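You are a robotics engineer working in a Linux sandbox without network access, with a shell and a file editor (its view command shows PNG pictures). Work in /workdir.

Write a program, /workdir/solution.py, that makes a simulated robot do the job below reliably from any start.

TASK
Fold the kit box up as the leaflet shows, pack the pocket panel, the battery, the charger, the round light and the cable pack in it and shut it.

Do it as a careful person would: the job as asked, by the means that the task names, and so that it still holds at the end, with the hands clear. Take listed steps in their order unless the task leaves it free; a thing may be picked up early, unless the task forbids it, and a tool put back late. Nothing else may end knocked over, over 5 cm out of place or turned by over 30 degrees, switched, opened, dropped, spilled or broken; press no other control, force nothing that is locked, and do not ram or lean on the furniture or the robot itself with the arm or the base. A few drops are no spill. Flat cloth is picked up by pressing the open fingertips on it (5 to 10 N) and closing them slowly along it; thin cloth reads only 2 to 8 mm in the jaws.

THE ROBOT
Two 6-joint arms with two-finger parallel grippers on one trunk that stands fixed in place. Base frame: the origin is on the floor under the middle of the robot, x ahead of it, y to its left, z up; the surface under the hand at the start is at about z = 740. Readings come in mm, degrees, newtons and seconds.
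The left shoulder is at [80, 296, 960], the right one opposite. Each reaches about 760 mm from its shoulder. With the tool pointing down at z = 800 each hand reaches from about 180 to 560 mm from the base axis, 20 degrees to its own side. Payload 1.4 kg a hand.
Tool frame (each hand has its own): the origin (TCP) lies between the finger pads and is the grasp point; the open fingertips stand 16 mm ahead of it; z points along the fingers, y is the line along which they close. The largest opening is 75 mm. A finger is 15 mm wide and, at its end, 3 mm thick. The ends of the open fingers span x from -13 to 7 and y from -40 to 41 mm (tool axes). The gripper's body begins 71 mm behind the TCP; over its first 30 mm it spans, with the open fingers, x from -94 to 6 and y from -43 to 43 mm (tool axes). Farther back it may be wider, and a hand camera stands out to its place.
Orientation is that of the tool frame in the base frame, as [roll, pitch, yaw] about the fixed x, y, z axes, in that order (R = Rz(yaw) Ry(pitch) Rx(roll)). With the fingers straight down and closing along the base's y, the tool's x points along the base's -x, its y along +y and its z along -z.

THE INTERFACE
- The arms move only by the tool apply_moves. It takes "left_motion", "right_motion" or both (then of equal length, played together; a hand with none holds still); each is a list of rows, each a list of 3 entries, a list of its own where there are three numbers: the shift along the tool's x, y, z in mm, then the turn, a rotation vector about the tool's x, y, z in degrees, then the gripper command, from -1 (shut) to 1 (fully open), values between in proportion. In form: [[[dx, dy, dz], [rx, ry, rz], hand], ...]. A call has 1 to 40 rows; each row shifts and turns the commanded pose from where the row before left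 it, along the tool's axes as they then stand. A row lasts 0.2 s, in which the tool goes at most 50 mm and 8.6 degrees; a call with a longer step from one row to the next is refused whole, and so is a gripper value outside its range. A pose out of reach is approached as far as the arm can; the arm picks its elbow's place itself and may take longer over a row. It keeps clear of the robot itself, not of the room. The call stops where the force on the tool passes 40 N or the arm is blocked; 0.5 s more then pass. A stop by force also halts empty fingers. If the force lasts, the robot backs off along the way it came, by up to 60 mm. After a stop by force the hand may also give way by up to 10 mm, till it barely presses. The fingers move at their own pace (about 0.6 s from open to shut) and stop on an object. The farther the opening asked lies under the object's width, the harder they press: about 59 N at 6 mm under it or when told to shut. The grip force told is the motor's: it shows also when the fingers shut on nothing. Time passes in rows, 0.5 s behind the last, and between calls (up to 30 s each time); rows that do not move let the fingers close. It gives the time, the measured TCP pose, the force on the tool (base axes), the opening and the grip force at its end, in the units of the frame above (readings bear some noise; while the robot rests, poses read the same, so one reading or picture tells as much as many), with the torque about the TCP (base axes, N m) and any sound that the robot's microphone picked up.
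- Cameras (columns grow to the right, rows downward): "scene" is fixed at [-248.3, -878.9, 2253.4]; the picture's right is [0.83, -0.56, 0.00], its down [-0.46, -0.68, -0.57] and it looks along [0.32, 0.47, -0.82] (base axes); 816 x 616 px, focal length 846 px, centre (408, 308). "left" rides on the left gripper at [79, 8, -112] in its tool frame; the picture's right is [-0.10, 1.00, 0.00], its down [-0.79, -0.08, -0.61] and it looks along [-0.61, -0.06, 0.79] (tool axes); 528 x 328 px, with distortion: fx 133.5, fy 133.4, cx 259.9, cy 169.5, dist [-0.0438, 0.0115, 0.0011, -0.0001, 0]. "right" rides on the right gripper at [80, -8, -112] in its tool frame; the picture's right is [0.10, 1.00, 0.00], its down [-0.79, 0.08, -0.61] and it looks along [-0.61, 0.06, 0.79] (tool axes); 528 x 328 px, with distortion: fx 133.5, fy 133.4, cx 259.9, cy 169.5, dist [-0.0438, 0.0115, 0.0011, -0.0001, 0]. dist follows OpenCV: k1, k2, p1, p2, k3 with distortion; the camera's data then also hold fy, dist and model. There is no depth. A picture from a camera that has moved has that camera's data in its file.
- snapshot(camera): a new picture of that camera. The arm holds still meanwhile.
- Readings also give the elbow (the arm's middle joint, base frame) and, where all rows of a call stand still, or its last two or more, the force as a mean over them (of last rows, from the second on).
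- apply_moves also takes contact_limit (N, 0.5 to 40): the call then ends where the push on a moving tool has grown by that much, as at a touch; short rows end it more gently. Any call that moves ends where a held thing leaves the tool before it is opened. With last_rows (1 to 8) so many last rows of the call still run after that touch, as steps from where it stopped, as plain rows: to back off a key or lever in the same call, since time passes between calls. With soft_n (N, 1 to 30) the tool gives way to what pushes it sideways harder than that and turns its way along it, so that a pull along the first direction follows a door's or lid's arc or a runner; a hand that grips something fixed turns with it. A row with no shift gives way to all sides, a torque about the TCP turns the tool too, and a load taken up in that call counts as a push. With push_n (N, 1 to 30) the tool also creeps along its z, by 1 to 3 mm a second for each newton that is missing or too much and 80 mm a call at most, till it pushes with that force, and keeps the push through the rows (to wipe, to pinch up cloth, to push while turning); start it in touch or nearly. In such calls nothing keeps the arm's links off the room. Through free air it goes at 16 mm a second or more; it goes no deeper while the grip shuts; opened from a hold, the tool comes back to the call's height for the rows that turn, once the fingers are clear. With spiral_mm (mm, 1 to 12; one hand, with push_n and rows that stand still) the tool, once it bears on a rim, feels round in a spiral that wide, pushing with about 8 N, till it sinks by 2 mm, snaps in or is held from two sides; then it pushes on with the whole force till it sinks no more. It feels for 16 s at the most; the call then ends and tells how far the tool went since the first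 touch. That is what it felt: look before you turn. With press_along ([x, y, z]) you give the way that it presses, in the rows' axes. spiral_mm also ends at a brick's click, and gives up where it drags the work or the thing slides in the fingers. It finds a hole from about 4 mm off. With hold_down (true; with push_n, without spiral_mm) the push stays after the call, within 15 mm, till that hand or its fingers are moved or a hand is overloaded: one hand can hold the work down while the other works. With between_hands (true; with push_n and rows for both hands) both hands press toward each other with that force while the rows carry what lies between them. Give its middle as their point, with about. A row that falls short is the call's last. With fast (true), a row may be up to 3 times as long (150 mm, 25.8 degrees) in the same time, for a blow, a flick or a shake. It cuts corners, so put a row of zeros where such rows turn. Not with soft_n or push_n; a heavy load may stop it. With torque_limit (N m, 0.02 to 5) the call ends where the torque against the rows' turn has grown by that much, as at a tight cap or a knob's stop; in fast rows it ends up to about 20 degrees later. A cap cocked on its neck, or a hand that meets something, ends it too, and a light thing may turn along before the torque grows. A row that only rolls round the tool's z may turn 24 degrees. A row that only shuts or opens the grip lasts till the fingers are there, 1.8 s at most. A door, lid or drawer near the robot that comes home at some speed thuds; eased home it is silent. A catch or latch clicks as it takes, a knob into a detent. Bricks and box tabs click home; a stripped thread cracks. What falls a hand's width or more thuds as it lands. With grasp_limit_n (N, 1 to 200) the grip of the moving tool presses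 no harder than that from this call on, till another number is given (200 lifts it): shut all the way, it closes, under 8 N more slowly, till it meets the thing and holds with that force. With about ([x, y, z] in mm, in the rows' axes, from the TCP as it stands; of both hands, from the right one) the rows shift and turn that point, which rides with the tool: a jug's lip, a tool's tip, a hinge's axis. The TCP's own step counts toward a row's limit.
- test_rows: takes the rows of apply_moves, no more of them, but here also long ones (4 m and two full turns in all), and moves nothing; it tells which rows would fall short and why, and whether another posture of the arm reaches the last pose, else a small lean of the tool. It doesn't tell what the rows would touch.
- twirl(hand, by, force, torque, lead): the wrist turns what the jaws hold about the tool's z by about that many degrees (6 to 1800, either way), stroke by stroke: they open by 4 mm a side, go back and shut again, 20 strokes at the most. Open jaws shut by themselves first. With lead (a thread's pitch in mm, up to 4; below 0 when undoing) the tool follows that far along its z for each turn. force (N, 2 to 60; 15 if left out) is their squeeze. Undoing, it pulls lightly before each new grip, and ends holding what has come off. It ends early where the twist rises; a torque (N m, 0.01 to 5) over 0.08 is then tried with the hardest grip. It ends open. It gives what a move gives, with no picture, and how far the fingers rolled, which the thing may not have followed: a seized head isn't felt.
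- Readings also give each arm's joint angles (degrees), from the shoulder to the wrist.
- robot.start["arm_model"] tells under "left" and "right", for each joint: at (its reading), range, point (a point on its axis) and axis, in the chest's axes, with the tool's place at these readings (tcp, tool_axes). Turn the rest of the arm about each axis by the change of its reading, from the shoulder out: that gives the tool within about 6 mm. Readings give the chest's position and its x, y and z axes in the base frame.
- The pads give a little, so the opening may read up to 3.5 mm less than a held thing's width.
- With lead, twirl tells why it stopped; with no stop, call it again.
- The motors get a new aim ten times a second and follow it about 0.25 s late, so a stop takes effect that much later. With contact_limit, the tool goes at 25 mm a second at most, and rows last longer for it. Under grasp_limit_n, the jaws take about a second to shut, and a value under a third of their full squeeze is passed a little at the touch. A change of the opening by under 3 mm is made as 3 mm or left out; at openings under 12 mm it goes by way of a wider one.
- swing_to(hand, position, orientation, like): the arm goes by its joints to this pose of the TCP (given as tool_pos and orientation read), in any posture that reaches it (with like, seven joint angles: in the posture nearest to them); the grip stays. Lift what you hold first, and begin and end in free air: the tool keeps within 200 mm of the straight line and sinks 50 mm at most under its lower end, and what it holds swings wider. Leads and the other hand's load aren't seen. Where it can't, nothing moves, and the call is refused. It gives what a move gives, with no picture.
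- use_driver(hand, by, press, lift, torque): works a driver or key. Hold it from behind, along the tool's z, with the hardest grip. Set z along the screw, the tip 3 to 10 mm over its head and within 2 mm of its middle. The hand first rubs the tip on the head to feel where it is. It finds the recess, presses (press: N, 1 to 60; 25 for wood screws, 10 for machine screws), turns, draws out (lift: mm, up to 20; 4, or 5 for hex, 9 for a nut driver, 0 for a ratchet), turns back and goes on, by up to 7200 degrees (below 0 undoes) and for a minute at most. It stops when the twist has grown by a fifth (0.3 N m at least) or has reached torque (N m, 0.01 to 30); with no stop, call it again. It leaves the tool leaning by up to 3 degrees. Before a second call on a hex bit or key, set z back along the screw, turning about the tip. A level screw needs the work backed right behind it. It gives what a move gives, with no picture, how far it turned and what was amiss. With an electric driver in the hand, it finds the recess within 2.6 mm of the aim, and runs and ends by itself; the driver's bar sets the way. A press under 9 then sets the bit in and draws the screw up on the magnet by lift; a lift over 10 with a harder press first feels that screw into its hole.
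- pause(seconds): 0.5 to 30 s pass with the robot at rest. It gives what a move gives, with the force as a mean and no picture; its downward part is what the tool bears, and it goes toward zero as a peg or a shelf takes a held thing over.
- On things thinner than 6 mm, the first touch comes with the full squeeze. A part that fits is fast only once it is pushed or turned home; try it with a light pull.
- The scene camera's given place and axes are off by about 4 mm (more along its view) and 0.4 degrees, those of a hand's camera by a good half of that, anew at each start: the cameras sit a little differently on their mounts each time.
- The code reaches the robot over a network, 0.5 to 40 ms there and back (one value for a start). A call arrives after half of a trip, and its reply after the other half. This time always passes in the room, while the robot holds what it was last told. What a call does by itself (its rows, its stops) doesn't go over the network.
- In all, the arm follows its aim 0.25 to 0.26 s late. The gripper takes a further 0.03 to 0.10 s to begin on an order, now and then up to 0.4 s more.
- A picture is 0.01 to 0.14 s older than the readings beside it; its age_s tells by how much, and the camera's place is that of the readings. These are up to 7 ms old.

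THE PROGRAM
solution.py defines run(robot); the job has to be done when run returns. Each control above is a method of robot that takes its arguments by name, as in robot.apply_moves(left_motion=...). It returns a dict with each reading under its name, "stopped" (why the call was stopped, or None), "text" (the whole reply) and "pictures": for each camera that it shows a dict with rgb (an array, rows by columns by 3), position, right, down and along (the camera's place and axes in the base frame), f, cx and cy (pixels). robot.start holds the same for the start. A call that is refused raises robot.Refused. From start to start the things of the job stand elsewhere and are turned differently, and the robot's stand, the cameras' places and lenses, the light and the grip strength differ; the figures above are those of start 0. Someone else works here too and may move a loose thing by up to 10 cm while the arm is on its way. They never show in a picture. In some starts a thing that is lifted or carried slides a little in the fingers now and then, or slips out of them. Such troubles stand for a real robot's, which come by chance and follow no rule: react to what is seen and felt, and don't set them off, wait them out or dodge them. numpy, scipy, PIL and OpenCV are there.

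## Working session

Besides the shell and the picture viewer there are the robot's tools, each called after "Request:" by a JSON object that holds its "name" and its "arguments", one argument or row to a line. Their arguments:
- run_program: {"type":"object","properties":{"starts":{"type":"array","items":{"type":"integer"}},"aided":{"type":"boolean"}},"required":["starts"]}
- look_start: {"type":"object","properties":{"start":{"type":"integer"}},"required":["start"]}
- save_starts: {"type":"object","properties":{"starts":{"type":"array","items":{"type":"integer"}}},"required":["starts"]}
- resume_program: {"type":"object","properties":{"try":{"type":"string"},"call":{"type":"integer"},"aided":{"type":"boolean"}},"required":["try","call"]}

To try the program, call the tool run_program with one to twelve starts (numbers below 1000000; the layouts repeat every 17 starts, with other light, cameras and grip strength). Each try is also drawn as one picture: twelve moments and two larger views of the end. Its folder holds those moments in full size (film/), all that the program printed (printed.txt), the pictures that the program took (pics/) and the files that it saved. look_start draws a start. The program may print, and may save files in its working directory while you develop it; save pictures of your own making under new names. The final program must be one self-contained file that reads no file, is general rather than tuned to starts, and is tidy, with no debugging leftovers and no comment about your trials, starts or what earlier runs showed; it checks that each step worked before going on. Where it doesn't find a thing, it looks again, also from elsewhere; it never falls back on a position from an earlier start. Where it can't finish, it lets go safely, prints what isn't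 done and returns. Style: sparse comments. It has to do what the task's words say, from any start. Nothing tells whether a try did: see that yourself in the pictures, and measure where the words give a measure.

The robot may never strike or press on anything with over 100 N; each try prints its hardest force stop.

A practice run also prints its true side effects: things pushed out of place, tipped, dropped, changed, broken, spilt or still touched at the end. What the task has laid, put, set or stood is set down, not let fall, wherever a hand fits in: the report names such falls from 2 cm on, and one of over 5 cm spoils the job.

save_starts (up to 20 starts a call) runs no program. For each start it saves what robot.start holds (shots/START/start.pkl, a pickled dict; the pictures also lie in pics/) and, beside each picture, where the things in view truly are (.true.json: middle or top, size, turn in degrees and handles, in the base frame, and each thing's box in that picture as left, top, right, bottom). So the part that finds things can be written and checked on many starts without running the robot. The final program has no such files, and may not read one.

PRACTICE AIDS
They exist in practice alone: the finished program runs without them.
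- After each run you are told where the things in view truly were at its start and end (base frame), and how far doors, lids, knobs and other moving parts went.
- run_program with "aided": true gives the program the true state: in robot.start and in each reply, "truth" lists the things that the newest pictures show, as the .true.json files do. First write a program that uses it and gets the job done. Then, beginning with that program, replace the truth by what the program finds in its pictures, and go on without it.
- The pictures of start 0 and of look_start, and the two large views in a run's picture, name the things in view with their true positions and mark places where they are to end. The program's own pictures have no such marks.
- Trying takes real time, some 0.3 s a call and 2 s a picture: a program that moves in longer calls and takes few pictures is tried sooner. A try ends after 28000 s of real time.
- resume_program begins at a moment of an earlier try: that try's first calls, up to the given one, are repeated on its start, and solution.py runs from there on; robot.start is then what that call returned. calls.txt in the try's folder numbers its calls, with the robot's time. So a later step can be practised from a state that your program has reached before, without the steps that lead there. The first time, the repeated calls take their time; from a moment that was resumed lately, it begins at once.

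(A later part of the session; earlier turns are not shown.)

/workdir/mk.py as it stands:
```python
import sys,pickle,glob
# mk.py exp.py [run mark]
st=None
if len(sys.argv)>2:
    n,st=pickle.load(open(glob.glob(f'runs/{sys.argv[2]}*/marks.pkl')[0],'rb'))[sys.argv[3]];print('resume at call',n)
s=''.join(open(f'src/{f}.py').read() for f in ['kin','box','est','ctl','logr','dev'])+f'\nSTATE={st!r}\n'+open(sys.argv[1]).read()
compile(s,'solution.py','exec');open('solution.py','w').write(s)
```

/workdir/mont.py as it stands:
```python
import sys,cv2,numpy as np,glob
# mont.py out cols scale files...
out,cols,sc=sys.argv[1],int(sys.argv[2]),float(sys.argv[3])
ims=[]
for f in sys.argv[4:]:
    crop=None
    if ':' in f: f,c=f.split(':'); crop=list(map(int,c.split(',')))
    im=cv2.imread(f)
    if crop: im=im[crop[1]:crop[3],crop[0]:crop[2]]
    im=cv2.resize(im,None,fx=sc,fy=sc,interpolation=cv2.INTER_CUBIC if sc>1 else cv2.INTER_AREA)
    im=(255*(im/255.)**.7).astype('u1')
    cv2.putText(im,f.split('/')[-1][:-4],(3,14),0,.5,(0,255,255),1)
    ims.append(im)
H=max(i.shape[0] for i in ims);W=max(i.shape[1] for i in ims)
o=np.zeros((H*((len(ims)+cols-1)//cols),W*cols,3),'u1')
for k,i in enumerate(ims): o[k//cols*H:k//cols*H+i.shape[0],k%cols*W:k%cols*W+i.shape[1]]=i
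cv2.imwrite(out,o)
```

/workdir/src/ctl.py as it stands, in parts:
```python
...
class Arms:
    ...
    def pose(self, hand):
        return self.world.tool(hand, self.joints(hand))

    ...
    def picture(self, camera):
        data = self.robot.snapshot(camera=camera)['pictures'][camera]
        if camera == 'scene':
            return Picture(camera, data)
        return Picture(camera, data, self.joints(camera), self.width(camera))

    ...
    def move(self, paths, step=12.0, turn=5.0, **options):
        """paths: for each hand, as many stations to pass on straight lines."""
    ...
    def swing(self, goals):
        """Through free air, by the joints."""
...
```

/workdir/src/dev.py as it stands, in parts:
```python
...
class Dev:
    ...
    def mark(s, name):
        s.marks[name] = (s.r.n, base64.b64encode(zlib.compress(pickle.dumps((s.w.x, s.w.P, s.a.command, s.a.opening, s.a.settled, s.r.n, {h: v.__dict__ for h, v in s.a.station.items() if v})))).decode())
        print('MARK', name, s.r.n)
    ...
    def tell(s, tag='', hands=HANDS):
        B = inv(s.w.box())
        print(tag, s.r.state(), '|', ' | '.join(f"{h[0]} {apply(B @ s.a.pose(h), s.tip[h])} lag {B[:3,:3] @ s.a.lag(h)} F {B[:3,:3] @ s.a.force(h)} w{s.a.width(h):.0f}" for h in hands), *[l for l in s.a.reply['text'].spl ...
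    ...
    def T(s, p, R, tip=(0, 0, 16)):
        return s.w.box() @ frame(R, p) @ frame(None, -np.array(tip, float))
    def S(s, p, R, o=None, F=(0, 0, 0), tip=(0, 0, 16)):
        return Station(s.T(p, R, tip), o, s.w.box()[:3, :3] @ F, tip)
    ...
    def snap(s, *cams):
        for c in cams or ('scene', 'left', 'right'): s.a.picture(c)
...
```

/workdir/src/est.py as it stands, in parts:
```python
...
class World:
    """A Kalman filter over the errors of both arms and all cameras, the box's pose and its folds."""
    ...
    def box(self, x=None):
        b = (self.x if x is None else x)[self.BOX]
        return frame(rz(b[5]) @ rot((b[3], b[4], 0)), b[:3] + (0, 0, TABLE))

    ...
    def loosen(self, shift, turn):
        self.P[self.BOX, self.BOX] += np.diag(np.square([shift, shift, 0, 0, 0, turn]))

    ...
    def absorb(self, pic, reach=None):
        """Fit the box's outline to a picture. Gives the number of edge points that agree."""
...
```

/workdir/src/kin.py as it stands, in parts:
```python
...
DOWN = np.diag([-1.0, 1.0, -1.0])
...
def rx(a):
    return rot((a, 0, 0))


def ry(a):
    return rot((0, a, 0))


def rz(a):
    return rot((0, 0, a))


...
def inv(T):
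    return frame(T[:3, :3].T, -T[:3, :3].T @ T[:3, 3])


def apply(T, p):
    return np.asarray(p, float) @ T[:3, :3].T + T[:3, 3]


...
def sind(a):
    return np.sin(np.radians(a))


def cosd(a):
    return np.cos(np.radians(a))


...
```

Request:
{"name": "run_program", "arguments": {
  "starts": [3],
  "aided": true
}}

```text
start 3: the program ran to its end; ended at 48 s after 35 calls; force stops 0; side effects: kb box is still touched; picture: runs/013_start3/film.png
truly, at the start (base frame, mm): kit box middle [418.0, 99.0, 741.0], turned 176.0 degrees; pocket panel middle [614.0, -240.0, 748.0], turned 37.0 degrees; kit box inside top [418.0, 97.0, 743.0], turned 176.0 degrees; battery middle [360.0, -354.0, 749.0], turned -117.0 degrees; charger middle [642.0, 182.0, 749.0], turned -112.0 degrees; round light middle [500.0, 467.0, 749.0], turned 55.0 degrees; cable pack middle [312.0, 369.0, 749.0], turned -174.0 degrees; kit box right front ear middle [298.0, 225.0, 741.0], turned to -0.0 degrees (shut 90.0, open 0.0); kit box front wall middle [426.0, 217.0, 741.0], turned to -0.0 degrees (shut 90.0, open 0.0); kit box wall top middle [428.0, 246.0, 741.0], turned to -0.0 degrees (shut 90.0, open 0.0); kit box inner wall middle [430.0, 276.0, 741.0], turned to -0.0 degrees (shut 90.0, open 0.0); kit box right side middle [290.0, 107.0, 741.0], turned to 0.0 degrees (shut 90.0, open 0.0); kit box lid flap middle [395.0, -240.0, 741.0], turned to 0.0 degrees (shut 90.0, open 0.0); kit box left front ear middle [554.0, 207.0, 741.0], turned to -0.0 degrees (shut 90.0, open 0.0); kit box right back ear middle [282.0, -10.0, 741.0], turned to 0.0 degrees (shut 90.0, open 0.0); kit box left side middle [546.0, 90.0, 741.0], turned to 0.0 degrees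 (shut 90.0, open 0.0)
truly, at the end (base frame, mm): kit box middle [419.0, 99.0, 741.0], turned 176.0 degrees; pocket panel middle [614.0, -240.0, 748.0], turned 37.0 degrees; kit box inside top [419.0, 97.0, 743.0], turned 176.0 degrees; battery middle [360.0, -354.0, 749.0], turned -117.0 degrees; charger middle [642.0, 182.0, 749.0], turned -112.0 degrees; round light middle [500.0, 467.0, 749.0], turned 55.0 degrees; cable pack middle [312.0, 369.0, 749.0], turned -174.0 degrees; kit box back wall middle [411.0, -19.0, 741.0], turned to 0.1 degrees (shut 90.0, open 0.0); kit box right side middle [291.0, 108.0, 742.0], turned to 0.1 degrees (shut 90.0, open 0.0); kit box front wall middle [428.0, 217.0, 742.0], turned to 0.1 degrees (shut 90.0, open 0.0); kit box right front ear middle [300.0, 225.0, 742.0], turned to -0.0 degrees (shut 90.0, open 0.0); kit box left side middle [547.0, 89.0, 741.0], turned to 0.0 degrees (shut 90.0, open 0.0); kit box wall top middle [430.0, 246.0, 742.0], turned to -0.0 degrees (shut 90.0, open 0.0); kit box left back ear middle [538.0, -28.0, 742.0], turned to 0.1 degrees (shut 90.0, open 0.0); kit box right back ear middle [283.0, -9.0, 742.0], turned to 0.1 degrees (shut 90.0, open 0.0); kit box inner wall middle [432.0, 276.0, 742.0], turned to -0.0 degrees (shut 90.0, open 0.0)
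truly, parts that move: kit box right front ear turns from 90 (shut) to 0 (open) degrees: -0 at the start, -0 to -0 on the way, -0 at the end; kit box front wall turns from 90 (shut) to 0 (open) degrees: -0 at the start, -0 to 0.1 on the way, 0.1 at the end; kit box wall top turns from 90 (shut) to 0 (open) degrees: -0 at the start, -0 to -0 on the way, -0 at the end; kit box inner wall turns from 90 (shut) to 0 (open) degrees: -0 at the start, -0 to -0 on the way, -0 at the end; kit box right side turns from 90 (shut) to 0 (open) degrees: 0 at the start, 0 to 0.1 on the way, 0.1 at the end; kit box lid flap turns from 90 (shut) to 0 (open) degrees: 0 at the start, 0 to 0 on the way, 0 at the end; kit box left front ear turns from 90 (shut) to 0 (open) degrees: -0 at the start, -0 to -0 on the way, -0 at the end; kit box right back ear turns from 90 (shut) to 0 (open) degrees: 0 at the start, 0 to 0.1 on the way, 0.1 at the end
scene 378
[316, 294] [158, 219] [146, 176] [173, 207] [218, 230] [143, 196] left [-0.11  0.67  1.64  0.08 -0.06 -0.06] [0.44 0.41 0.88 0.07 0.09 0.29]
right [ 1.24  1.51 -2.34 -0.04  0.24  0.05] [0.46 0.37 0.84 0.07 0.09 0.29]
[418.   99.    0.   -0.    0.   -3.7] [418.  99.   0.   0.   0.  -4.]
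MARK cal 21
hold #23 box 418 99 741 176 t0  | l [-158.4   40.    15. ] lag [ 0.4 -0.1  0.1] F [ 0.1  0.4 -0.6] w75 | r [  8.7 -30.6   5.4] lag [ 4.  19.4 19. ] F [-2.3 -2.5 23. ] w0
140 [417.4  98.7   0.   -0.    0.   -3.6]
MARK pre 24
down #25 box 418 99 741 176 t0  | l [-156.6   39.7    1.3] lag [0.2 0.1 1.3] F [-1.4  0.9  3.8] w75
lift #26 box 419 99 741 176 t0  | l [-116.8   31.3   22.3] lag [-3.4  1.2 -2.4] F [ 0.  -0.7 -0.8] w75
rel #27 box 419 99 741 176 t0  | l [-158.9   41.7    2.2] lag [0.3 1.7 0.4] F [-0.8 -1.1  7.9] w75
in #28 box 419 99 741 176 t0  | l [-159.6   43.     1.8] lag [-14.5   5.8  -4. ] F [-6.3  0.   9.3] w75
45 #29 box 419 99 741 176 t0  | l [-120.5   37.1   31.8] lag [ 1.2  0.2 -0. ] F [-2.   2.   0.6] w75
60 #30 box 419 99 741 176 t0  | l [-122.2   41.3   34.9] lag [ 0.6  1.1 -0.3] F [-1.5  0.   0.4] w75
90 #31 box 419 99 741 176 t0  | l [-101.8   40.    41.5] lag [1.  0.1 0.3] F [-3.1  1.9  0.6] w75
  rel #32 box 419 99 741 176 t0  | 
!! None ['row 22 (row 22: the arm would meet the other arm; short by 4.0 mm and 0.0 degrees)']
130 #33 box 419 99 741 176 t0  | l [-90.9  42.4  37.2] lag [0. 0. 0.] F [-7.6  0.9  3.1] w75
!! None ['row 1 (row 1: the arm would meet the other arm; short by 5.0 mm and 0.0 degrees)']
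165 #34 box 419 99 741 176 t0  | l [-90.9  42.4  37.2] lag [0. 0. 0.] F [-6.9  0.9  1.6] w75
real 50 cpu 7
```

```bash
cd /workdir && ls runs/013*/film runs/013*/pics | grep png | tr '\n' ' '; python3 mont.py tmp/o.png 2 2 $(ls runs/013*/pics/*left.png | tail -2)
```

```text
00_0s.png 01_2s.png 02_9s.png 03_9s.png 04_15s.png 05_22s.png 06_29s.png 07_35s.png 08_40s.png 09_40s.png 10_47s.png 11_48s.png 000_left.png 000_right.png 000_scene.png 002_scene.png 004_left.png 005_right.png 008_left.png 009_right.png 011_left.png 012_right.png 015_left.png 016_right.png 018_left.png 019_right.png 022_left.png 023_right.png 028_left.png 042_left.png 
```

View /workdir/runs/013_start3/film.png

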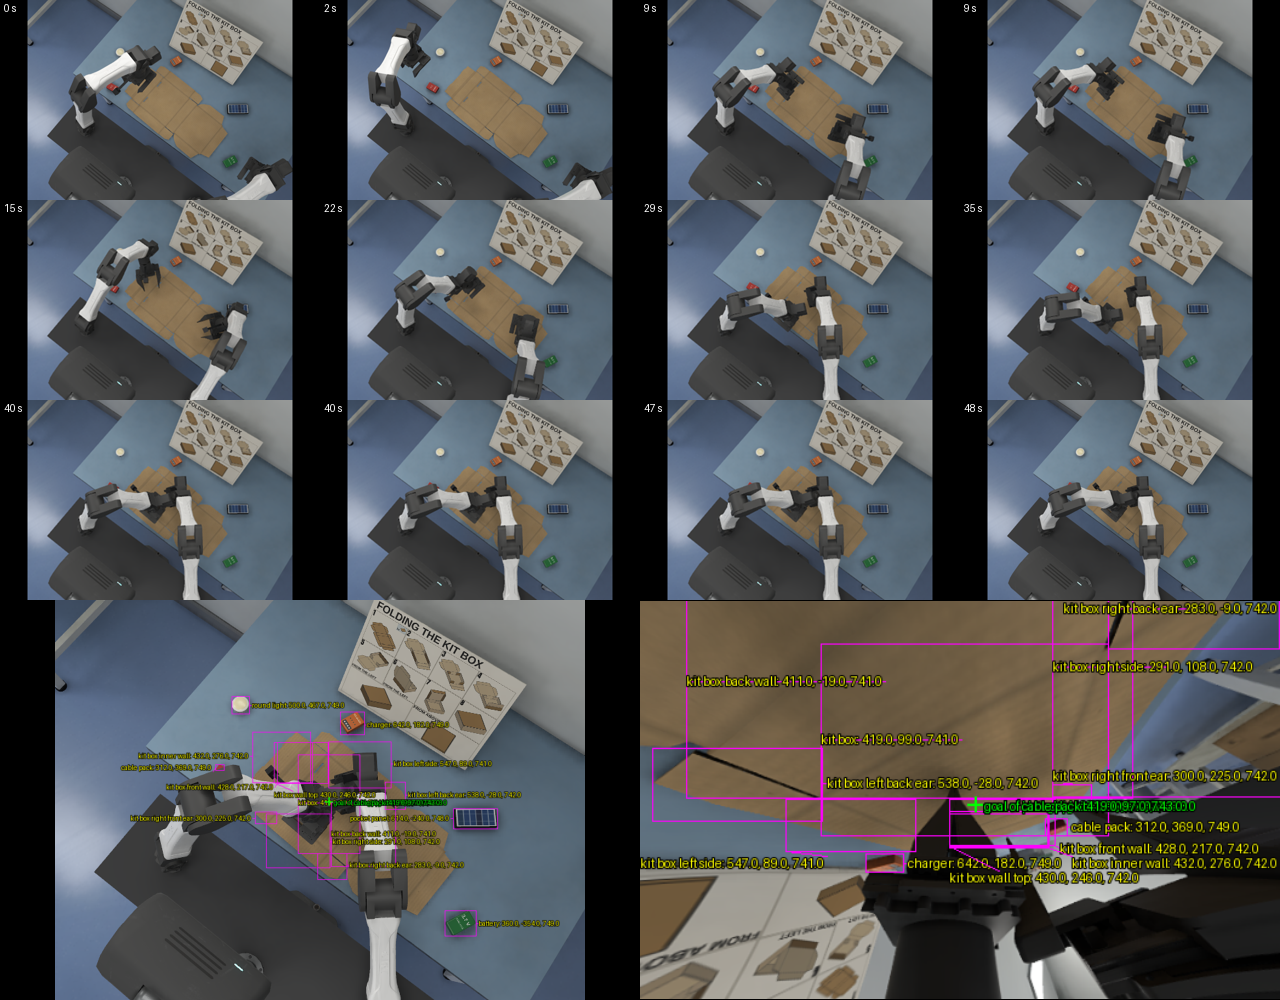

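View /workdir/tmp/o.png

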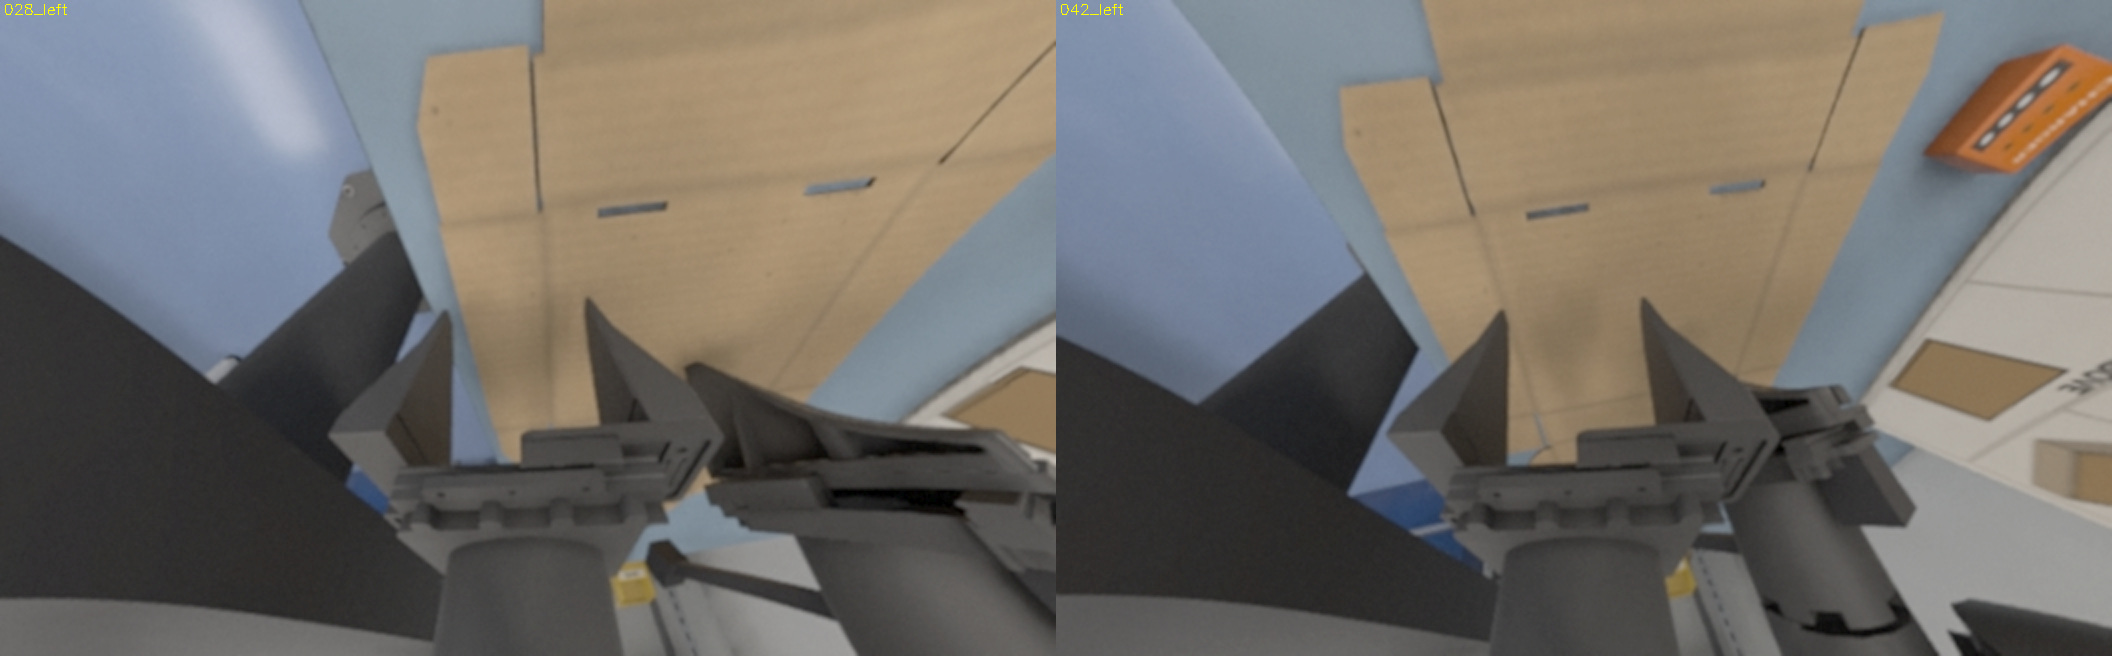

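```bash
cd /workdir && cat > exp/e6.py <<'E'
def main(d):
    a=d.a;Z=(0,0,0);Y=60
    tip=d.tip['left']=(0,-37.5,16)
    Rf=lambda t:ry(-t)@rz(-90)@DOWN
    Rh=rx(35)@DOWN
    a.swing({'right':(d.T((10,-55,40),Rh),0),'left':(d.T((-159,Y,40),Rf(5),tip),75)})
    a.move({'right':[d.S((10,-55,8),Rh,0),d.S((10,-55,5),Rh,0,(0,0,-18))],'left':[d.S((-159,Y,15),Rf(5),75,Z,tip)]*2});d.tell('hold')
    d.w.loosen(1,.3);print(d.w.absorb(a.picture('left')),d.w.x[World.BOX])
    d.mark('pre')
    def go(*ps,**k):
        a.move({'left':[d.S(p,Rf(t),o,F,(0,-o/2,16)) for p,F,t,o in [(*p,75)[:4] for p in ps]]},**k)
    z0=0
    P=lambda f,r: (-101.5-r*cosd(f)-1.5*sind(f),Y,z0+1.5+r*sind(f)-1.5*cosd(f))
    F=lambda f,n,t:(n*cosd(f)+t*sind(f),0,-n*sind(f)+t*cosd(f))
    go((P(0,55.5),(0,0,-4),5),step=5);d.tell('down',['left'])
    z0=apply(inv(d.w.box())@a.pose('left'),tip)[2]
    go((P(0,53),(6,0,-1.5),5),(P(0,53),(6,0,-.5),5));d.tell('push',['left'])
    go(*[(P(f,53),F(f,6,f/15),5) for f in (1,2,4,8,16,25)]);d.tell('lift',['left'])
    go((P(15,53),F(15,2,0),5),(P(5,59),Z,5),(P(2,58),Z,15));d.tell('rel',['left'])
    go(((-153,Y,z0+1.5),(3,0,0),15));d.tell('in',['left'])
    go((P(15,50),(3,0,0),15),(P(30,47),(2,0,0),15),(P(45,42),(2,0,0),15),step=8);d.tell('45',['left'])
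    last=45;d.tip['left']=(0,-15,16)
    for f in (60,90,130,150,165,180):
        go(*[(P(g,40),Z,10,30 if g>55 else 60) for g in range(last,f+1,5)],step=6); d.tell(f,['left'])
        last=f
    for n in (5,10,15):
        go((P(180,40),(0,0,-n),10,30));d.tell(n,['left'])
    d.snap('left')
    go(*[(P(g,40),Z,10,30) for g in range(170,59,-10)],step=8); d.tell('  rel',[])
E
python3 mk.py exp/e6.py 013 cal
```

```text
resume at call 21
```

Request:
{"name": "resume_program", "arguments": {
  "try": "runs/013_start3",
  "call": 21,
  "aided": true
}}

```text
start 3: the program ran to its end; ended at 55 s after 20 calls; force stops 0; side effects: kb box is still touched; picture: runs/014_start3/film.png
truly, at the start (base frame, mm): kit box middle [418.0, 99.0, 741.0], turned 176.0 degrees; pocket panel middle [614.0, -240.0, 748.0], turned 37.0 degrees; kit box inside top [418.0, 97.0, 743.0], turned 176.0 degrees; battery middle [360.0, -354.0, 749.0], turned -117.0 degrees; charger middle [642.0, 182.0, 749.0], turned -112.0 degrees; round light middle [500.0, 467.0, 749.0], turned 55.0 degrees; cable pack middle [312.0, 369.0, 749.0], turned -174.0 degrees; kit box right front ear middle [298.0, 225.0, 741.0], turned to -0.0 degrees (shut 90.0, open 0.0); kit box front wall middle [426.0, 217.0, 741.0], turned to -0.0 degrees (shut 90.0, open 0.0); kit box wall top middle [428.0, 246.0, 741.0], turned to -0.0 degrees (shut 90.0, open 0.0); kit box inner wall middle [430.0, 276.0, 741.0], turned to -0.0 degrees (shut 90.0, open 0.0); kit box right side middle [290.0, 107.0, 741.0], turned to 0.0 degrees (shut 90.0, open 0.0); kit box lid flap middle [395.0, -240.0, 741.0], turned to 0.0 degrees (shut 90.0, open 0.0); kit box left front ear middle [554.0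, 207.0, 741.0], turned to -0.0 degrees (shut 90.0, open 0.0); kit box right back ear middle [282.0, -10.0, 741.0], turned to 0.0 degrees (shut 90.0, open 0.0); kit box left side middle [546.0, 90.0, 741.0], turned to 0.0 degrees (shut 90.0, open 0.0)
truly, at the end (base frame, mm): kit box middle [420.0, 99.0, 741.0], turned 176.0 degrees; pocket panel middle [614.0, -240.0, 748.0], turned 37.0 degrees; kit box inside top [420.0, 97.0, 743.0], turned 176.0 degrees; battery middle [360.0, -354.0, 749.0], turned -117.0 degrees; charger middle [642.0, 182.0, 749.0], turned -112.0 degrees; round light middle [500.0, 467.0, 749.0], turned 55.0 degrees; cable pack middle [312.0, 369.0, 749.0], turned -174.0 degrees; kit box back wall middle [411.0, -19.0, 741.0], turned to 0.1 degrees (shut 90.0, open 0.0); kit box right front ear middle [301.0, 226.0, 742.0], turned to -0.0 degrees (shut 90.0, open 0.0); kit box right side middle [292.0, 109.0, 742.0], turned to 0.6 degrees (shut 90.0, open 0.0); kit box left back ear middle [539.0, -28.0, 742.0], turned to 0.1 degrees (shut 90.0, open 0.0); kit box left side middle [548.0, 89.0, 742.0], turned to 0.1 degrees (shut 90.0, open 0.0); kit box front wall middle [429.0, 217.0, 742.0], turned to 0.1 degrees (shut 90.0, open 0.0); kit box right back ear middle [283.0, -9.0, 742.0], turned to 0.1 degrees (shut 90.0, open 0.0); kit box wall top middle [431.0, 246.0, 742.0], turned to -0.0 degrees (shut 90.0, open 0.0); kit box lid middle [402.0, -132.0, 742.0], turned to -0.1 degrees (shut 90.0, open 0.0)
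truly, parts that move: kit box right front ear turns from 90 (shut) to 0 (open) degrees: -0 at the start, -0 to -0 on the way, -0 at the end; kit box front wall turns from 90 (shut) to 0 (open) degrees: -0 at the start, -0 to 0.1 on the way, 0.1 at the end; kit box wall top turns from 90 (shut) to 0 (open) degrees: -0 at the start, -0 to -0 on the way, -0 at the end; kit box inner wall turns from 90 (shut) to 0 (open) degrees: -0 at the start, -0 to -0 on the way, -0 at the end; kit box right side turns from 90 (shut) to 0 (open) degrees: 0 at the start, 0 to 0.6 on the way, 0.6 at the end; kit box lid flap turns from 90 (shut) to 0 (open) degrees: 0 at the start, 0 to 0 on the way, 0 at the end; kit box left front ear turns from 90 (shut) to 0 (open) degrees: -0 at the start, -0 to -0 on the way, -0 at the end; kit box right back ear turns from 90 (shut) to 0 (open) degrees: 0 at the start, 0 to 0.1 on the way, 0.1 at the end
hold #23 box 418 99 741 176 t0  | l [-158.1   59.6   14.9] lag [ 0.7 -0.1 -0.1] F [-0.6 -0.5  1.6] w75 | r [  8.6 -56.1   5.1] lag [ 2.6 28.5 29.3] F [-0.6 -0.9 21.7] w0
154 [417.7  98.7   0.   -0.    0.   -3.6]
MARK pre 24
down #25 box 418 99 741 176 t0  | l [-158.    60.3    1.2] lag [-0.5  0.9  2.1] F [ 2.2 -2.  11. ] w75
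push #26 box 419 99 741 176 t0  | l [-153.3   62.6    1.9] lag [-27.4  10.5  -6.1] F [-5.8  0.3  2.7] w75
lift #27 box 420 99 741 176 t0  | l [-120.9   52.5   23.8] lag [-4.1  1.1 -1.9] F [-0.5 -0.4 -2.1] w75
rel #28 box 420 99 741 176 t0  | l [-160.2   60.     3. ] lag [-0.6  0.1 -0.3] F [ 0.1 -1.  -1.2] w75
in #29 box 420 99 741 176 t0  | l [-151.9   60.3    3. ] lag [-11.8   4.4  -4. ] F [-5.2  1.7  1.5] w75
45 #30 box 420 99 741 176 t0 rs=0.6 | l [-121.    58.1   32.3] lag [ 0.8  0.6 -0.1] F [-2.1  0.8  0.1] w75
60 #31 box 420 99 741 176 t0 rs=0.6 | l [-123.    60.1   36.7] lag [-0.2  0.   0.1] F [ 1.7 -0.7  0.4] w30
90 #32 box 420 99 741 176 t0 rs=0.6 | l [-103.    60.2   42.9] lag [0.2 0.1 0.4] F [-1.6  0.8  0.1] w30
130 #33 box 420 99 741 176 t0 rs=0.6 | l [-77.7  60.4  34.8] lag [-0.6  0.1  0.5] F [-1.5  1.   0.6] w30
150 #34 box 420 99 741 176 t0 rs=0.6 | l [-68.4  60.7  24.6] lag [-0.6  0.5  0.5] F [-1.   1.8  1.9] w30
165 #35 box 420 99 741 176 t0 rs=0.6 | l [-63.3  61.1  15.7] lag [-0.   0.9  1.1] F [-1.9  1.4  2.2] w30
180 #36 box 420 99 741 176 t0 rs=0.6 | l [-61.   60.9   5.8] lag [0.4 0.7 1.4] F [-1.3 -0.1  0.4] w30
5 #37 box 420 99 741 176 t0 rs=0.6 | l [-62.   60.2   4.4] lag [ 4.6 -0.   3. ] F [ 1.  -0.2  6.8] w30
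10 #38 box 420 99 741 176 t0 rs=0.6 | l [-62.3  60.6   4.1] lag [9.6 0.  5.6] F [ 0.6 -1.7 11.4] w30
15 #39 box 420 99 741 176 t0 rs=0.6 | l [-62.8  60.5   4. ] lag [14.3 -0.4  8. ] F [ 0.6 -0.8 15.4] w30
  rel #41 box 420 99 741 176 t0 rs=0.6 | 
real 24 cpu 2
```

```bash
cd /workdir && cat > exp/e7.py <<'E'
def main(d):
    a=d.a;Z=(0,0,0);Y=60
    tip=d.tip['left']=(0,-37.5,16)
    Rf=lambda t:ry(-t)@rz(-90)@DOWN
    Rh=rx(35)@DOWN
    a.swing({'right':(d.T((10,-55,40),Rh),0),'left':(d.T((-159,Y,40),Rf(5),tip),75)})
    a.move({'right':[d.S((10,-55,8),Rh,0),d.S((10,-55,5),Rh,0,(0,0,-24))],'left':[d.S((-159,Y,15),Rf(5),75,Z,tip)]*2});d.tell('hold')
    d.mark('pre')
    def go(*ps,**k):
        a.move({'left':[d.S(p,Rf(t),75,F,tip) for p,F in ps]},**k)
    P=lambda f,r: (-101.5-r*cosd(f)-1.5*sind(f),Y,z0+1.5+r*sind(f)-1.5*cosd(f))
    F=lambda f,n,t:(n*cosd(f)+t*sind(f),0,-n*sind(f)+t*cosd(f))
    for t,n in ((6,6),(6,10),(15,4),(15,8),(30,4),(30,8),(45,4),(45,8)):
        z0=3*sind(t)
        go((P(10,60),Z))
        d.w.loosen(1.5,.4);print(t,n,d.w.absorb(a.picture('left')),d.w.x[World.BOX])
        go((P(0,55.5),(0,0,-2)),step=5);d.tell('down',['left'])
        z0=apply(inv(d.w.box())@a.pose('left'),tip)[2]
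        go((P(0,53),(n,0,-.5)));d.tell('push',['left'])
        for f in (2,5,9):
            go((P(f,53),F(f,n,f/6)));d.tell(f,['left'])
        go((P(9,60),Z))
E
python3 mk.py exp/e7.py 004 cal
```

```text
resume at call 20
```

Request:
{"name": "resume_program", "arguments": {
  "try": "runs/004_start7",
  "call": 20,
  "aided": true
}}

```text
start 7: the program ran to its end; ended at 82 s after 66 calls; force stops 0; side effects: kb box is still touched; picture: runs/015_start7/film.png
truly, at the start (base frame, mm): kit box middle [473.0, 50.0, 741.0], turned 179.0 degrees; pocket panel middle [641.0, -398.0, 748.0], turned 122.0 degrees; kit box inside top [473.0, 48.0, 743.0], turned 179.0 degrees; battery middle [412.0, -359.0, 749.0], turned -60.0 degrees; charger middle [467.0, 505.0, 749.0], turned 126.0 degrees; round light middle [622.0, 303.0, 749.0], turned -10.0 degrees; cable pack middle [352.0, 330.0, 749.0], turned -107.0 degrees; kit box lid flap middle [466.0, -290.0, 741.0], turned to 0.0 degrees (shut 90.0, open 0.0); kit box right lid wing middle [350.0, -182.0, 741.0], turned to 0.0 degrees (shut 90.0, open 0.0); kit box lid middle [468.0, -181.0, 741.0], turned to 0.0 degrees (shut 90.0, open 0.0); kit box inner wall middle [477.0, 227.0, 741.0], turned to -0.0 degrees (shut 90.0, open 0.0); kit box right front ear middle [348.0, 170.0, 741.0], turned to -0.0 degrees (shut 90.0, open 0.0); kit box right back ear middle [343.0, -65.0, 741.0], turned to 0.0 degrees (shut 90.0, open 0.0)
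truly, at the end (base frame, mm): kit box middle [485.0, 47.0, 741.0], turned 175.0 degrees; pocket panel middle [641.0, -398.0, 748.0], turned 122.0 degrees; kit box inside top [485.0, 45.0, 743.0], turned 175.0 degrees; charger middle [467.0, 505.0, 749.0], turned 126.0 degrees; round light middle [622.0, 303.0, 749.0], turned -10.0 degrees; cable pack middle [352.0, 330.0, 749.0], turned -107.0 degrees; kit box back wall middle [475.0, -71.0, 742.0], turned to 0.2 degrees (shut 90.0, open 0.0); kit box right front ear middle [368.0, 175.0, 742.0], turned to 0.3 degrees (shut 90.0, open 0.0); kit box right side middle [357.0, 58.0, 741.0], turned to 0.1 degrees (shut 90.0, open 0.0); kit box left back ear middle [602.0, -81.0, 742.0], turned to 0.3 degrees (shut 90.0, open 0.0); kit box left side middle [613.0, 36.0, 742.0], turned to 0.3 degrees (shut 90.0, open 0.0); kit box right back ear middle [347.0, -59.0, 742.0], turned to 0.5 degrees (shut 90.0, open 0.0); kit box front wall middle [495.0, 165.0, 742.0], turned to 0.4 degrees (shut 90.0, open 0.0); kit box lid middle [465.0, -184.0, 742.0], turned to -0.2 degrees (shut 90.0, open 0.0); kit box wall top middle [498.0, 194.0, 742.0], turned to 0.0 degrees (shut 90.0, open 0.0); kit box inner wall middle [500.0, 224.0, 742.0], turned to 0.0 degrees (shut 90.0, open 0.0)
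truly, parts that move: kit box lid flap turns from 90 (shut) to 0 (open) degrees: 0 at the start, 0 to 0 on the way, 0 at the end; kit box right lid wing turns from 90 (shut) to 0 (open) degrees: 0 at the start, 0 to 0 on the way, 0 at the end; kit box lid turns from 90 (shut) to 0 (open) degrees: 0 at the start, -0.3 to 0 on the way, -0.2 at the end; kit box inner wall turns from 90 (shut) to 0 (open) degrees: -0 at the start, -0 to -0 on the way, 0 at the end; kit box right front ear turns from 90 (shut) to 0 (open) degrees: -0 at the start, -0 to 0.3 on the way, 0.3 at the end; kit box right back ear turns from 90 (shut) to 0 (open) degrees: 0 at the start, 0 to 0.5 on the way, 0.5 at the end; kit box wall top turns from 90 (shut) to 0 (open) degrees: -0 at the start, -0 to -0 on the way, 0 at the end; kit box front wall turns from 90 (shut) to 0 (open) degrees: -0 at the start, -0 to 0.4 on the way, 0.4 at the end
.9] F [-0.4 -0.1 -0.8] w75
9 #53 box 485 47 741 175 t0 rbe=0.5 | l [-112.7   47.7   19.8] lag [-0.8 -1.3 -0. ] F [-0.1 -0.3 -1.7] w75
30 4 172 [484.5  47.6  -0.   -0.    0.   -4.5]
down #57 box 485 47 741 175 t0 rbe=0.5 | l [-162.8   60.3    0.5] lag [-2.1  0.   0.9] F [-2.9  0.5  6.3] w75
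push #58 box 485 47 741 175 t0 rbe=0.5 | l [-155.    58.6    1.3] lag [-12.9   3.5  -6.4] F [-3.1  0.7 -2.1] w75
2 #59 box 485 47 741 175 t0 rbe=0.5 | l [-146.    55.5    6.3] lag [-6.9  0.9 -3.9] F [ 0.8 -0.7 -0.9] w75
5 #60 box 485 47 741 175 t0 rbe=0.5 | l [-140.5   53.4   11.4] lag [-3.  -0.9 -1.7] F [ 1.6 -1.3 -0.7] w75
9 #61 box 485 47 741 175 t0 rbe=0.5 | l [-137.7   53.7   17.3] lag [-1.9 -0.4 -0.6] F [-1.  -0.4 -1.6] w75
30 8 163 [484.3  46.6  -0.   -0.    0.   -4.7]
down #65 box 485 47 741 175 t0 rbe=0.5 | l [-160.3   60.8    0.9] lag [0.  1.1 1.2] F [-0.8  0.6  3.4] w75
push #66 box 485 47 741 175 t0 rbe=0.5 | l [-127.7   51.4   12.3] lag [-4.3  1.8 -4. ] F [-1.1  0.8 -0.5] w75
2 #67 box 485 47 741 175 t0 rbe=0.5 | l [-122.5   50.4   15.9] lag [-0.9  0.6 -2.8] F [-0.3 -0.2 -1.2] w75
5 #68 box 485 47 741 175 t0 rbe=0.5 | l [-121.9   49.9   20. ] lag [-0.8  0.2 -1.7] F [ 0.5  0.8 -0.4] w75
9 #69 box 485 47 741 175 t0 rbe=0.5 | l [-121.4   49.3   25. ] lag [-1.1 -0.1 -1. ] F [ 0.9 -0.5 -1.4] w75
45 4 183 [485.   46.8  -0.   -0.    0.   -4.8]
down #73 box 485 47 741 175 t0 rbe=0.5 | l [-162.5   62.2    1.1] lag [-1.3  1.   2.3] F [-8.7 -0.  10.6] w75
push #74 box 485 47 741 175 t0 rbe=0.5 | l [-147.2   55.7    8.4] lag [-2.5  0.3 -0. ] F [-1.6  0.4  2.5] w75
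2 #75 box 485 47 741 175 t0 rbe=0.5 | l [-145.9   55.9   10.6] lag [-2.5  0.4 -0.8] F [-1.2 -0.3 -0.8] w75
5 #76 box 485 47 741 175 t0 rbe=0.5 | l [-142.6   55.3   15.4] lag [-0.4  0.2  0.3] F [ 0.8 -0.1 -2.6] w75
9 #77 box 485 47 741 175 t0 rbe=0.5 | l [-140.8   55.3   19.6] lag [-0.1  0.   0.2] F [ 1.2 -1.2 -2.2] w75
45 8 178 [485.   46.6  -0.   -0.    0.   -4.8]
down #81 box 485 47 741 175 t0 rbe=0.5 | l [-161.9   61.8    0.8] lag [-1.2  0.6  2.2] F [-9.7  0.6 14.8] w75
push #82 box 485 47 741 175 t0 rbe=0.5 | l [-136.5   51.9   13.9] lag [-2.4  0.5 -2.5] F [-0.5 -0.2  0.5] w75
2 #83 box 485 47 741 175 t0 rbe=0.5 | l [-133.4   50.9   19. ] lag [-1.  -0.2 -0.7] F [-1.   0.3  0.8] w75
5 #84 box 485 47 741 175 t0 rbe=0.5 | l [-132.2   52.1   22.9] lag [-0.2  0.9  0.1] F [ 0.5  0.4 -2.1] w75
9 #85 box 485 47 741 175 t0 rbe=0.5 | l [-131.5   51.    25.8] lag [-0.4 -0.  -1. ] F [ 1.   0.5 -2.8] w75
real 52 cpu 4
```

```bash
cd /workdir && cat runs/015*/printed.txt | head -22
```

```text
hold #22 box 473 50 741 179 t0  | l [-159.3   59.4   16.3] lag [-0.4 -0.1  1. ] F [-1.  -0.1  0.2] w75 | r [  8.9 -58.5   2.1] lag [ 5.5 34.1 36.7] F [-1.3  1.6 24. ] w0
MARK pre 22
6 6 149 [473.4  49.7  -0.   -0.    0.   -1.1]
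down #25 box 473 50 741 179 t0  | l [-158.1   58.6    0.6] lag [-0.9 -0.1  1.3] F [-0.6  0.4  3.2] w75
push #26 box 474 50 741 179 t0  | l [-154.1   59.6    0.9] lag [-26.1   7.7  -4.8] F [-7.1 -0.3  0.1] w75
2 #27 box 474 50 741 179 t0 rs=2.5 | l [-153.7   59.5    3.4] lag [-25.8   7.6  -4.6] F [-5.6 -1.1 -2.3] w75
5 #28 box 474 50 741 179 t0 rs=5.3 | l [-153.2   59.6    6.1] lag [-25.7   7.7  -4.9] F [-6.   0.2 -3.1] w75
9 #29 box 474 50 741 178 t0  | l [-134.5   54.2   10.4] lag [-11.    2.2  -2.6] F [ 1.1 -0.7 -2.2] w75
6 10 151 [473.9  49.4  -0.   -0.    0.   -1.4]
down #33 box 474 50 741 178 t0  | l [-157.5   60.1    0.5] lag [-0.7  1.2  1.1] F [-1.5  1.5  1.7] w75
push #34 box 482 48 741 176 t0 rs=1.3 | l [-144.5   63.9    1.6] lag [-35.8  15.7  -9. ] F [-9.5  1.5  0.2] w75
2 #35 box 482 48 741 176 t0 rs=2.1 | l [-144.3   63.8    2.6] lag [-35.7  15.4 -10.1] F [-6.8  2.5 -2. ] w75
5 #36 box 482 48 741 176 t0 rs=4.3 | l [-144.    64.4    4.2] lag [-35.5  15.7 -11.1] F [-9.8  3.7 -1.2] w75
9 #37 box 482 48 741 176 t0 rs=8.6 | l [-143.1   63.7    8.9] lag [-35.5  15.2 -10.3] F [-7.4  1.8 -3.9] w75
15 4 0 [473.9  49.4  -0.   -0.    0.   -1.4]
down #41 box 483 48 741 176 t0  | l [-158.9   59.8    0.7] lag [-0.5  0.1  1.1] F [-1.1 -0.7  3.1] w75
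push #42 box 483 48 741 176 t0  | l [-136.1   53.6    5. ] lag [-1.3 -0.5  0.6] F [-0.5  1.2  0.8] w75
2 #43 box 483 48 741 176 t0  | l [-135.6   53.9    5.8] lag [-1.1 -0.4 -0.8] F [ 0.9 -1.2 -1.1] w75
5 #44 box 483 48 741 176 t0  | l [-133.8   54.2    9.6] lag [-0.2 -0.2  0.1] F [-1.2  1.  -1. ] w75
9 #45 box 483 48 741 176 t0  | l [-131.7   53.2   13.7] lag [ 0.5 -0.8 -0. ] F [ 0.  -1.4 -1. ] w75
15 8 162 [482.3  47.8  -0.   -0.    0.   -3.7]
down #49 box 483 48 741 176 t0  | l [-158.8   59.5    1. ] lag [-0.3  0.1  1.4] F [-1.1  0.6  0.8] w75
```

```bash
cd /workdir && cat > exp/e7.py <<'E'
def main(d):
    a=d.a;Z=(0,0,0);Y=20
    tip=d.tip['left']=(0,-37.5,16)
    Rf=lambda t:ry(-t)@rz(-90)@DOWN
    Rh=ry(-10)@rx(40)@DOWN
    H=(40,-40)
    a.swing({'right':(d.T((*H,40),Rh),0),'left':(d.T((-159,Y,40),Rf(5),tip),75)})
    a.move({'right':[d.S((*H,8),Rh,0),d.S((*H,4),Rh,0,(0,0,-24))],'left':[d.S((-159,Y,15),Rf(5),75,Z,tip)]*2});d.tell('hold')
    d.mark('pre')
    def go(*ps,**k):
        a.move({'left':[d.S(p,Rf(t),75,F,tip) for p,F in ps],'right':[d.S((*H,4),Rh,0,(-F[0]*.8,0,-24)) for p,F in ps]},**k)
    def tell(tag):
        a.reply=d.r.pause(seconds=.5);d.tell(tag,['left'])
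    P=lambda f,r: (-101.5-r*cosd(f)-1.5*sind(f),Y,z0+1.5+r*sind(f)-1.5*cosd(f))
    F=lambda f,n,t:(n*cosd(f)+t*sind(f),0,-n*sind(f)+t*cosd(f))
    for t,n in ((6,6),(6,13)):
        z0=3*sind(t)
        go((P(10,60),Z))
        d.w.loosen(3,1);print(t,n,d.w.absorb(a.picture('left')),d.w.x[World.BOX])
        go((P(0,55),(0,0,-2)),step=5);tell('down')
        z0=apply(inv(d.w.box())@a.pose('left'),tip)[2]
        go((P(0,53),(n,0,-1.5)));d.tell('push')
        for f in (2,4,4,4,5,6,7,8) if n==6 else (4,8,12,16,20,25,30,40):
            go((P(f,53),F(f,n,min(2,f/6))));tell(f)
        go((P(9,60),Z));tell('rel')
E
python3 mk.py exp/e7.py 004 cal
```

```text
resume at call 20
```

Request:
{"name": "resume_program", "arguments": {
  "try": "runs/004_start7",
  "call": 20,
  "aided": true
}}

```text
start 7: the program ran to its end; ended at 70 s after 48 calls; force stops 0; side effects: kb box is still touched; picture: runs/016_start7/film.png
truly, at the start (base frame, mm): kit box middle [473.0, 50.0, 741.0], turned 179.0 degrees; pocket panel middle [641.0, -398.0, 748.0], turned 122.0 degrees; kit box inside top [473.0, 48.0, 743.0], turned 179.0 degrees; battery middle [412.0, -359.0, 749.0], turned -60.0 degrees; charger middle [467.0, 505.0, 749.0], turned 126.0 degrees; round light middle [622.0, 303.0, 749.0], turned -10.0 degrees; cable pack middle [352.0, 330.0, 749.0], turned -107.0 degrees; kit box lid flap middle [466.0, -290.0, 741.0], turned to 0.0 degrees (shut 90.0, open 0.0); kit box right lid wing middle [350.0, -182.0, 741.0], turned to 0.0 degrees (shut 90.0, open 0.0); kit box lid middle [468.0, -181.0, 741.0], turned to 0.0 degrees (shut 90.0, open 0.0); kit box inner wall middle [477.0, 227.0, 741.0], turned to -0.0 degrees (shut 90.0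, open 0.0); kit box right front ear middle [348.0, 170.0, 741.0], turned to -0.0 degrees (shut 90.0, open 0.0); kit box right back ear middle [343.0, -65.0, 741.0], turned to 0.0 degrees (shut 90.0, open 0.0)
truly, at the end (base frame, mm): kit box middle [474.0, 50.0, 741.0], turned 178.0 degrees; pocket panel middle [641.0, -398.0, 748.0], turned 122.0 degrees; kit box inside top [474.0, 48.0, 743.0], turned 178.0 degrees; charger middle [467.0, 505.0, 749.0], turned 126.0 degrees; round light middle [622.0, 303.0, 749.0], turned -10.0 degrees; cable pack middle [352.0, 330.0, 749.0], turned -107.0 degrees; kit box right side middle [347.0, 53.0, 748.0], turned to 13.8 degrees (shut 90.0, open 0.0); kit box back wall middle [471.0, -68.0, 741.0], turned to 0.1 degrees (shut 90.0, open 0.0); kit box right front ear middle [350.0, 171.0, 748.0], turned to -0.0 degrees (shut 90.0, open 0.0); kit box left side middle [602.0, 46.0, 742.0], turned to 0.1 degrees (shut 90.0, open 0.0); kit box left back ear middle [599.0, -71.0, 742.0], turned to 0.1 degrees (shut 90.0, open 0.0); kit box right back ear middle [343.0, -64.0, 748.0], turned to 0.0 degrees (shut 90.0, open 0.0); kit box front wall middle [477.0, 168.0, 742.0], turned to -0.0 degrees (shut 90.0, open 0.0); kit box wall top middle [478.0, 198.0, 742.0], turned to -0.0 degrees (shut 90.0, open 0.0); kit box lid middle [467.0, -181.0, 742.0], turned to -0.1 degrees (shut 90.0, open 0.0); kit box left front ear middle [605.0, 164.0, 742.0], turned to -0.0 degrees (shut 90.0, open 0.0)
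truly, parts that move: kit box lid flap turns from 90 (shut) to 0 (open) degrees: 0 at the start, 0 to 0 on the way, 0 at the end; kit box right lid wing turns from 90 (shut) to 0 (open) degrees: 0 at the start, 0 to 0 on the way, 0 at the end; kit box lid turns from 90 (shut) to 0 (open) degrees: 0 at the start, -0.1 to 0 on the way, -0.1 at the end; kit box inner wall turns from 90 (shut) to 0 (open) degrees: -0 at the start, -0 to -0 on the way, -0 at the end; kit box right front ear turns from 90 (shut) to 0 (open) degrees: -0 at the start, -0 to -0 on the way, -0 at the end; kit box right back ear turns from 90 (shut) to 0 (open) degrees: 0 at the start, 0 to 0 on the way, 0 at the end; kit box wall top turns from 90 (shut) to 0 (open) degrees: -0 at the start, -0 to -0 on the way, -0 at the end; kit box front wall turns from 90 (shut) to 0 (open) degrees: -0 at the start, -0 to -0 on the way, -0 at the end
sh #27 box 473 50 741 179 t0  | l [-154.3   19.1    0.9] lag [-25.2   7.8  -4.3] F [-6.7 -1.5 -0.5] w75 | r [ 35.2 -39.4   1.6] lag [39.  41.9 43.7] F [ 6.5  2.5 24.9] w0
2 #29 box 473 50 741 179 t0 rs=0.9 | l [-154.9   19.1    1.7] lag [-25.5   7.   -6.1] F [-5.6 -0.9 -1.6] w75
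4 #31 box 473 50 741 179 t0 rs=2.8 | l [-154.6   19.1    3.3] lag [-25.4   7.2  -6.6] F [-6.1  1.1 -2.9] w75
4 #33 box 473 50 741 179 t0 rs=2.9 | l [-154.6   19.1    3.4] lag [-25.4   7.2  -6.5] F [-6.3  0.1 -2.6] w75
4 #35 box 473 50 741 179 t0 rs=3.0 | l [-154.6   19.1    3.4] lag [-25.4   7.2  -6.5] F [-7.9  0.9 -1.3] w75
5 #37 box 473 50 741 179 t0 rs=3.8 | l [-154.3   19.1    4.3] lag [-25.3   7.2  -6.5] F [-7.6  0.1 -1.8] w75
6 #39 box 473 50 741 179 t0 rs=4.4 | l [-154.4   18.9    4.6] lag [-25.5   6.9  -7.1] F [-6.4  1.2 -2.2] w75
7 #41 box 473 50 741 179 t0 rs=5.5 | l [-154.2   19.3    5.6] lag [-25.5   7.3  -7.1] F [-7.2 -0.4 -2.4] w75
8 #43 box 473 50 741 179 t0 rs=7.1 | l [-154.    19.2    7.2] lag [-25.5   7.3  -6.5] F [-6.7 -0.  -3.5] w75
rel #45 box 473 50 741 179 t0 rs=0.5 | l [-160.1   18.5   10.6] lag [ 0.4 -1.   0.3] F [ 1.2 -1.3 -0.4] w75
6 13 128 [472.9  48.5  -0.   -0.    0.   -1.3]
down #49 box 473 50 741 179 t0 rs=0.5 | l [-156.3   19.3    0.6] lag [-0.1  0.6  1.3] F [0.2 0.  1.4] w75
push #50 box 473 50 741 179 t0 rs=0.8 | l [-155.9   20.     0.8] lag [-54.6  16.7 -15. ] F [-12.2   0.1  -1.5] w75 | r [ 34.6 -39.7  -2.1] lag [62.8 42.2 38.1] F [ 9.   2.  20.9] w0
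4 #52 box 474 50 741 179 t0 rs=3.0 | l [-156.3   19.8    2.8] lag [-54.7  15.8 -17.1] F [-11.2  -0.8  -2.1] w75
8 #54 box 474 50 741 179 t0 rs=7.1 | l [-156.    19.7    6.5] lag [-54.8  15.8 -17. ] F [-12.8   1.   -1.1] w75
12 #56 box 474 50 741 179 t0 rs=10 | l [-155.2   20.4    9.5] lag [-54.8  16.5 -17.5] F [-14.4   2.6  -2.3] w75
16 #58 box 474 50 741 178 t0 rs=14 | l [-154.3   20.2   13.3] lag [-54.7  16.6 -16.8] F [-12.   -0.4  -2.6] w75
20 #60 box 474 50 741 178 t0 rs=17 | l [-153.7   20.3   15.1] lag [-54.4  16.6 -17.5] F [-11.8  -0.6  -2.4] w75
25 #62 box 474 50 741 178 t0 rs=21 | l [-153.1   20.8   18.2] lag [-54.1  17.  -17.4] F [-12.8   0.3  -2.4] w75
30 #64 box 474 50 741 178 t0 rs=26 | l [-151.1   20.4   22.6] lag [-53.   16.8 -16.2] F [-13.6   1.3  -0.4] w75
40 #66 box 474 50 741 178 t0 rs=34 | l [-147.3   20.7   29.4] lag [-50.2  16.6 -14.1] F [-12.    0.9   0.4] w75
rel #68 box 474 50 741 178 t0 rs=14 | l [-160.8   23.2   12.5] lag [0.2 2.8 2.1] F [-0.7  0.1  0.1] w75
real 40 cpu 2
```

```bash
cd /workdir && cat > exp/e8.py <<'E'
def main(d):
    a=d.a;Z=(0,0,0);Y=20
    tip=d.tip['left']=(0,-37.5,16)
    Rf=lambda t:ry(-t)@rz(-90)@DOWN
    Rh=ry(-10)@rx(40)@DOWN
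    H=(40,-40)
    def go(*ps,**k):
        ps=[(*p,75)[:4] for p in ps]
        a.move({'left':[d.S(p,Rf(t),o,F,(0,-o/2,16)) for p,F,t,o in ps],'right':[d.S((*H,4),Rh,0,(-p[1][0]*.8,0,-24)) for p in ps]},**k)
    def tell(tag):
        d.tell(tag,['left'])
    P=lambda f,r: (-101.5-r*cosd(f)-1.5*sind(f),Y,z0+1.5+r*sind(f)-1.5*cosd(f))
    F=lambda f,n,t:(n*cosd(f)+t*sind(f),0,-n*sind(f)+t*cosd(f))
    z0=0.3
    d.w.loosen(3,1);print(d.w.absorb(a.picture('left')),d.w.x[World.BOX])
    go((P(0,55),(0,0,-2),6),step=5);tell('down')
    z0=apply(inv(d.w.box())@a.pose('left'),tip)[2]
    go((P(0,53),(12,0,-1.5),6),(P(0,53),(12,0,-1),6),*[(P(f,53),F(f,12,min(5,f/3)),6) for f in (2,6,12,20,28,35)]);tell('lift')
    go((P(20,53),F(20,8,2),6),(P(12,53),F(12,3,0),6),(P(10,58),Z,6),(P(3,58),Z,15));tell('rel')
    d.mark('lifted')
    go((P(13,52),Z,15),(P(20,49),F(20,2,3),15),(P(30,46),F(30,2,4),15),(P(45,42),F(45,1,5),15),step=6);tell('45')
    last=45;d.tip['left']=(0,-15,16)
    for f in (60,90,110,130,150,165,180):
        go(*[(P(g,40),F(g,0,5),10,30 if g>55 else 60) for g in range(last,f+1,5)],step=6); tell(f)
        last=f
    for n in (10,15,20):
        go((P(180,40),(0,0,-n),10,30));tell(n)
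    d.snap('left')
    go(*[(P(g,40),F(g,0,4),10,30) for g in range(170,59,-10)],step=8); d.tell('  rel',[])
    d.mark('end')
E
python3 mk.py exp/e8.py 016 pre
```

```text
resume at call 22
```

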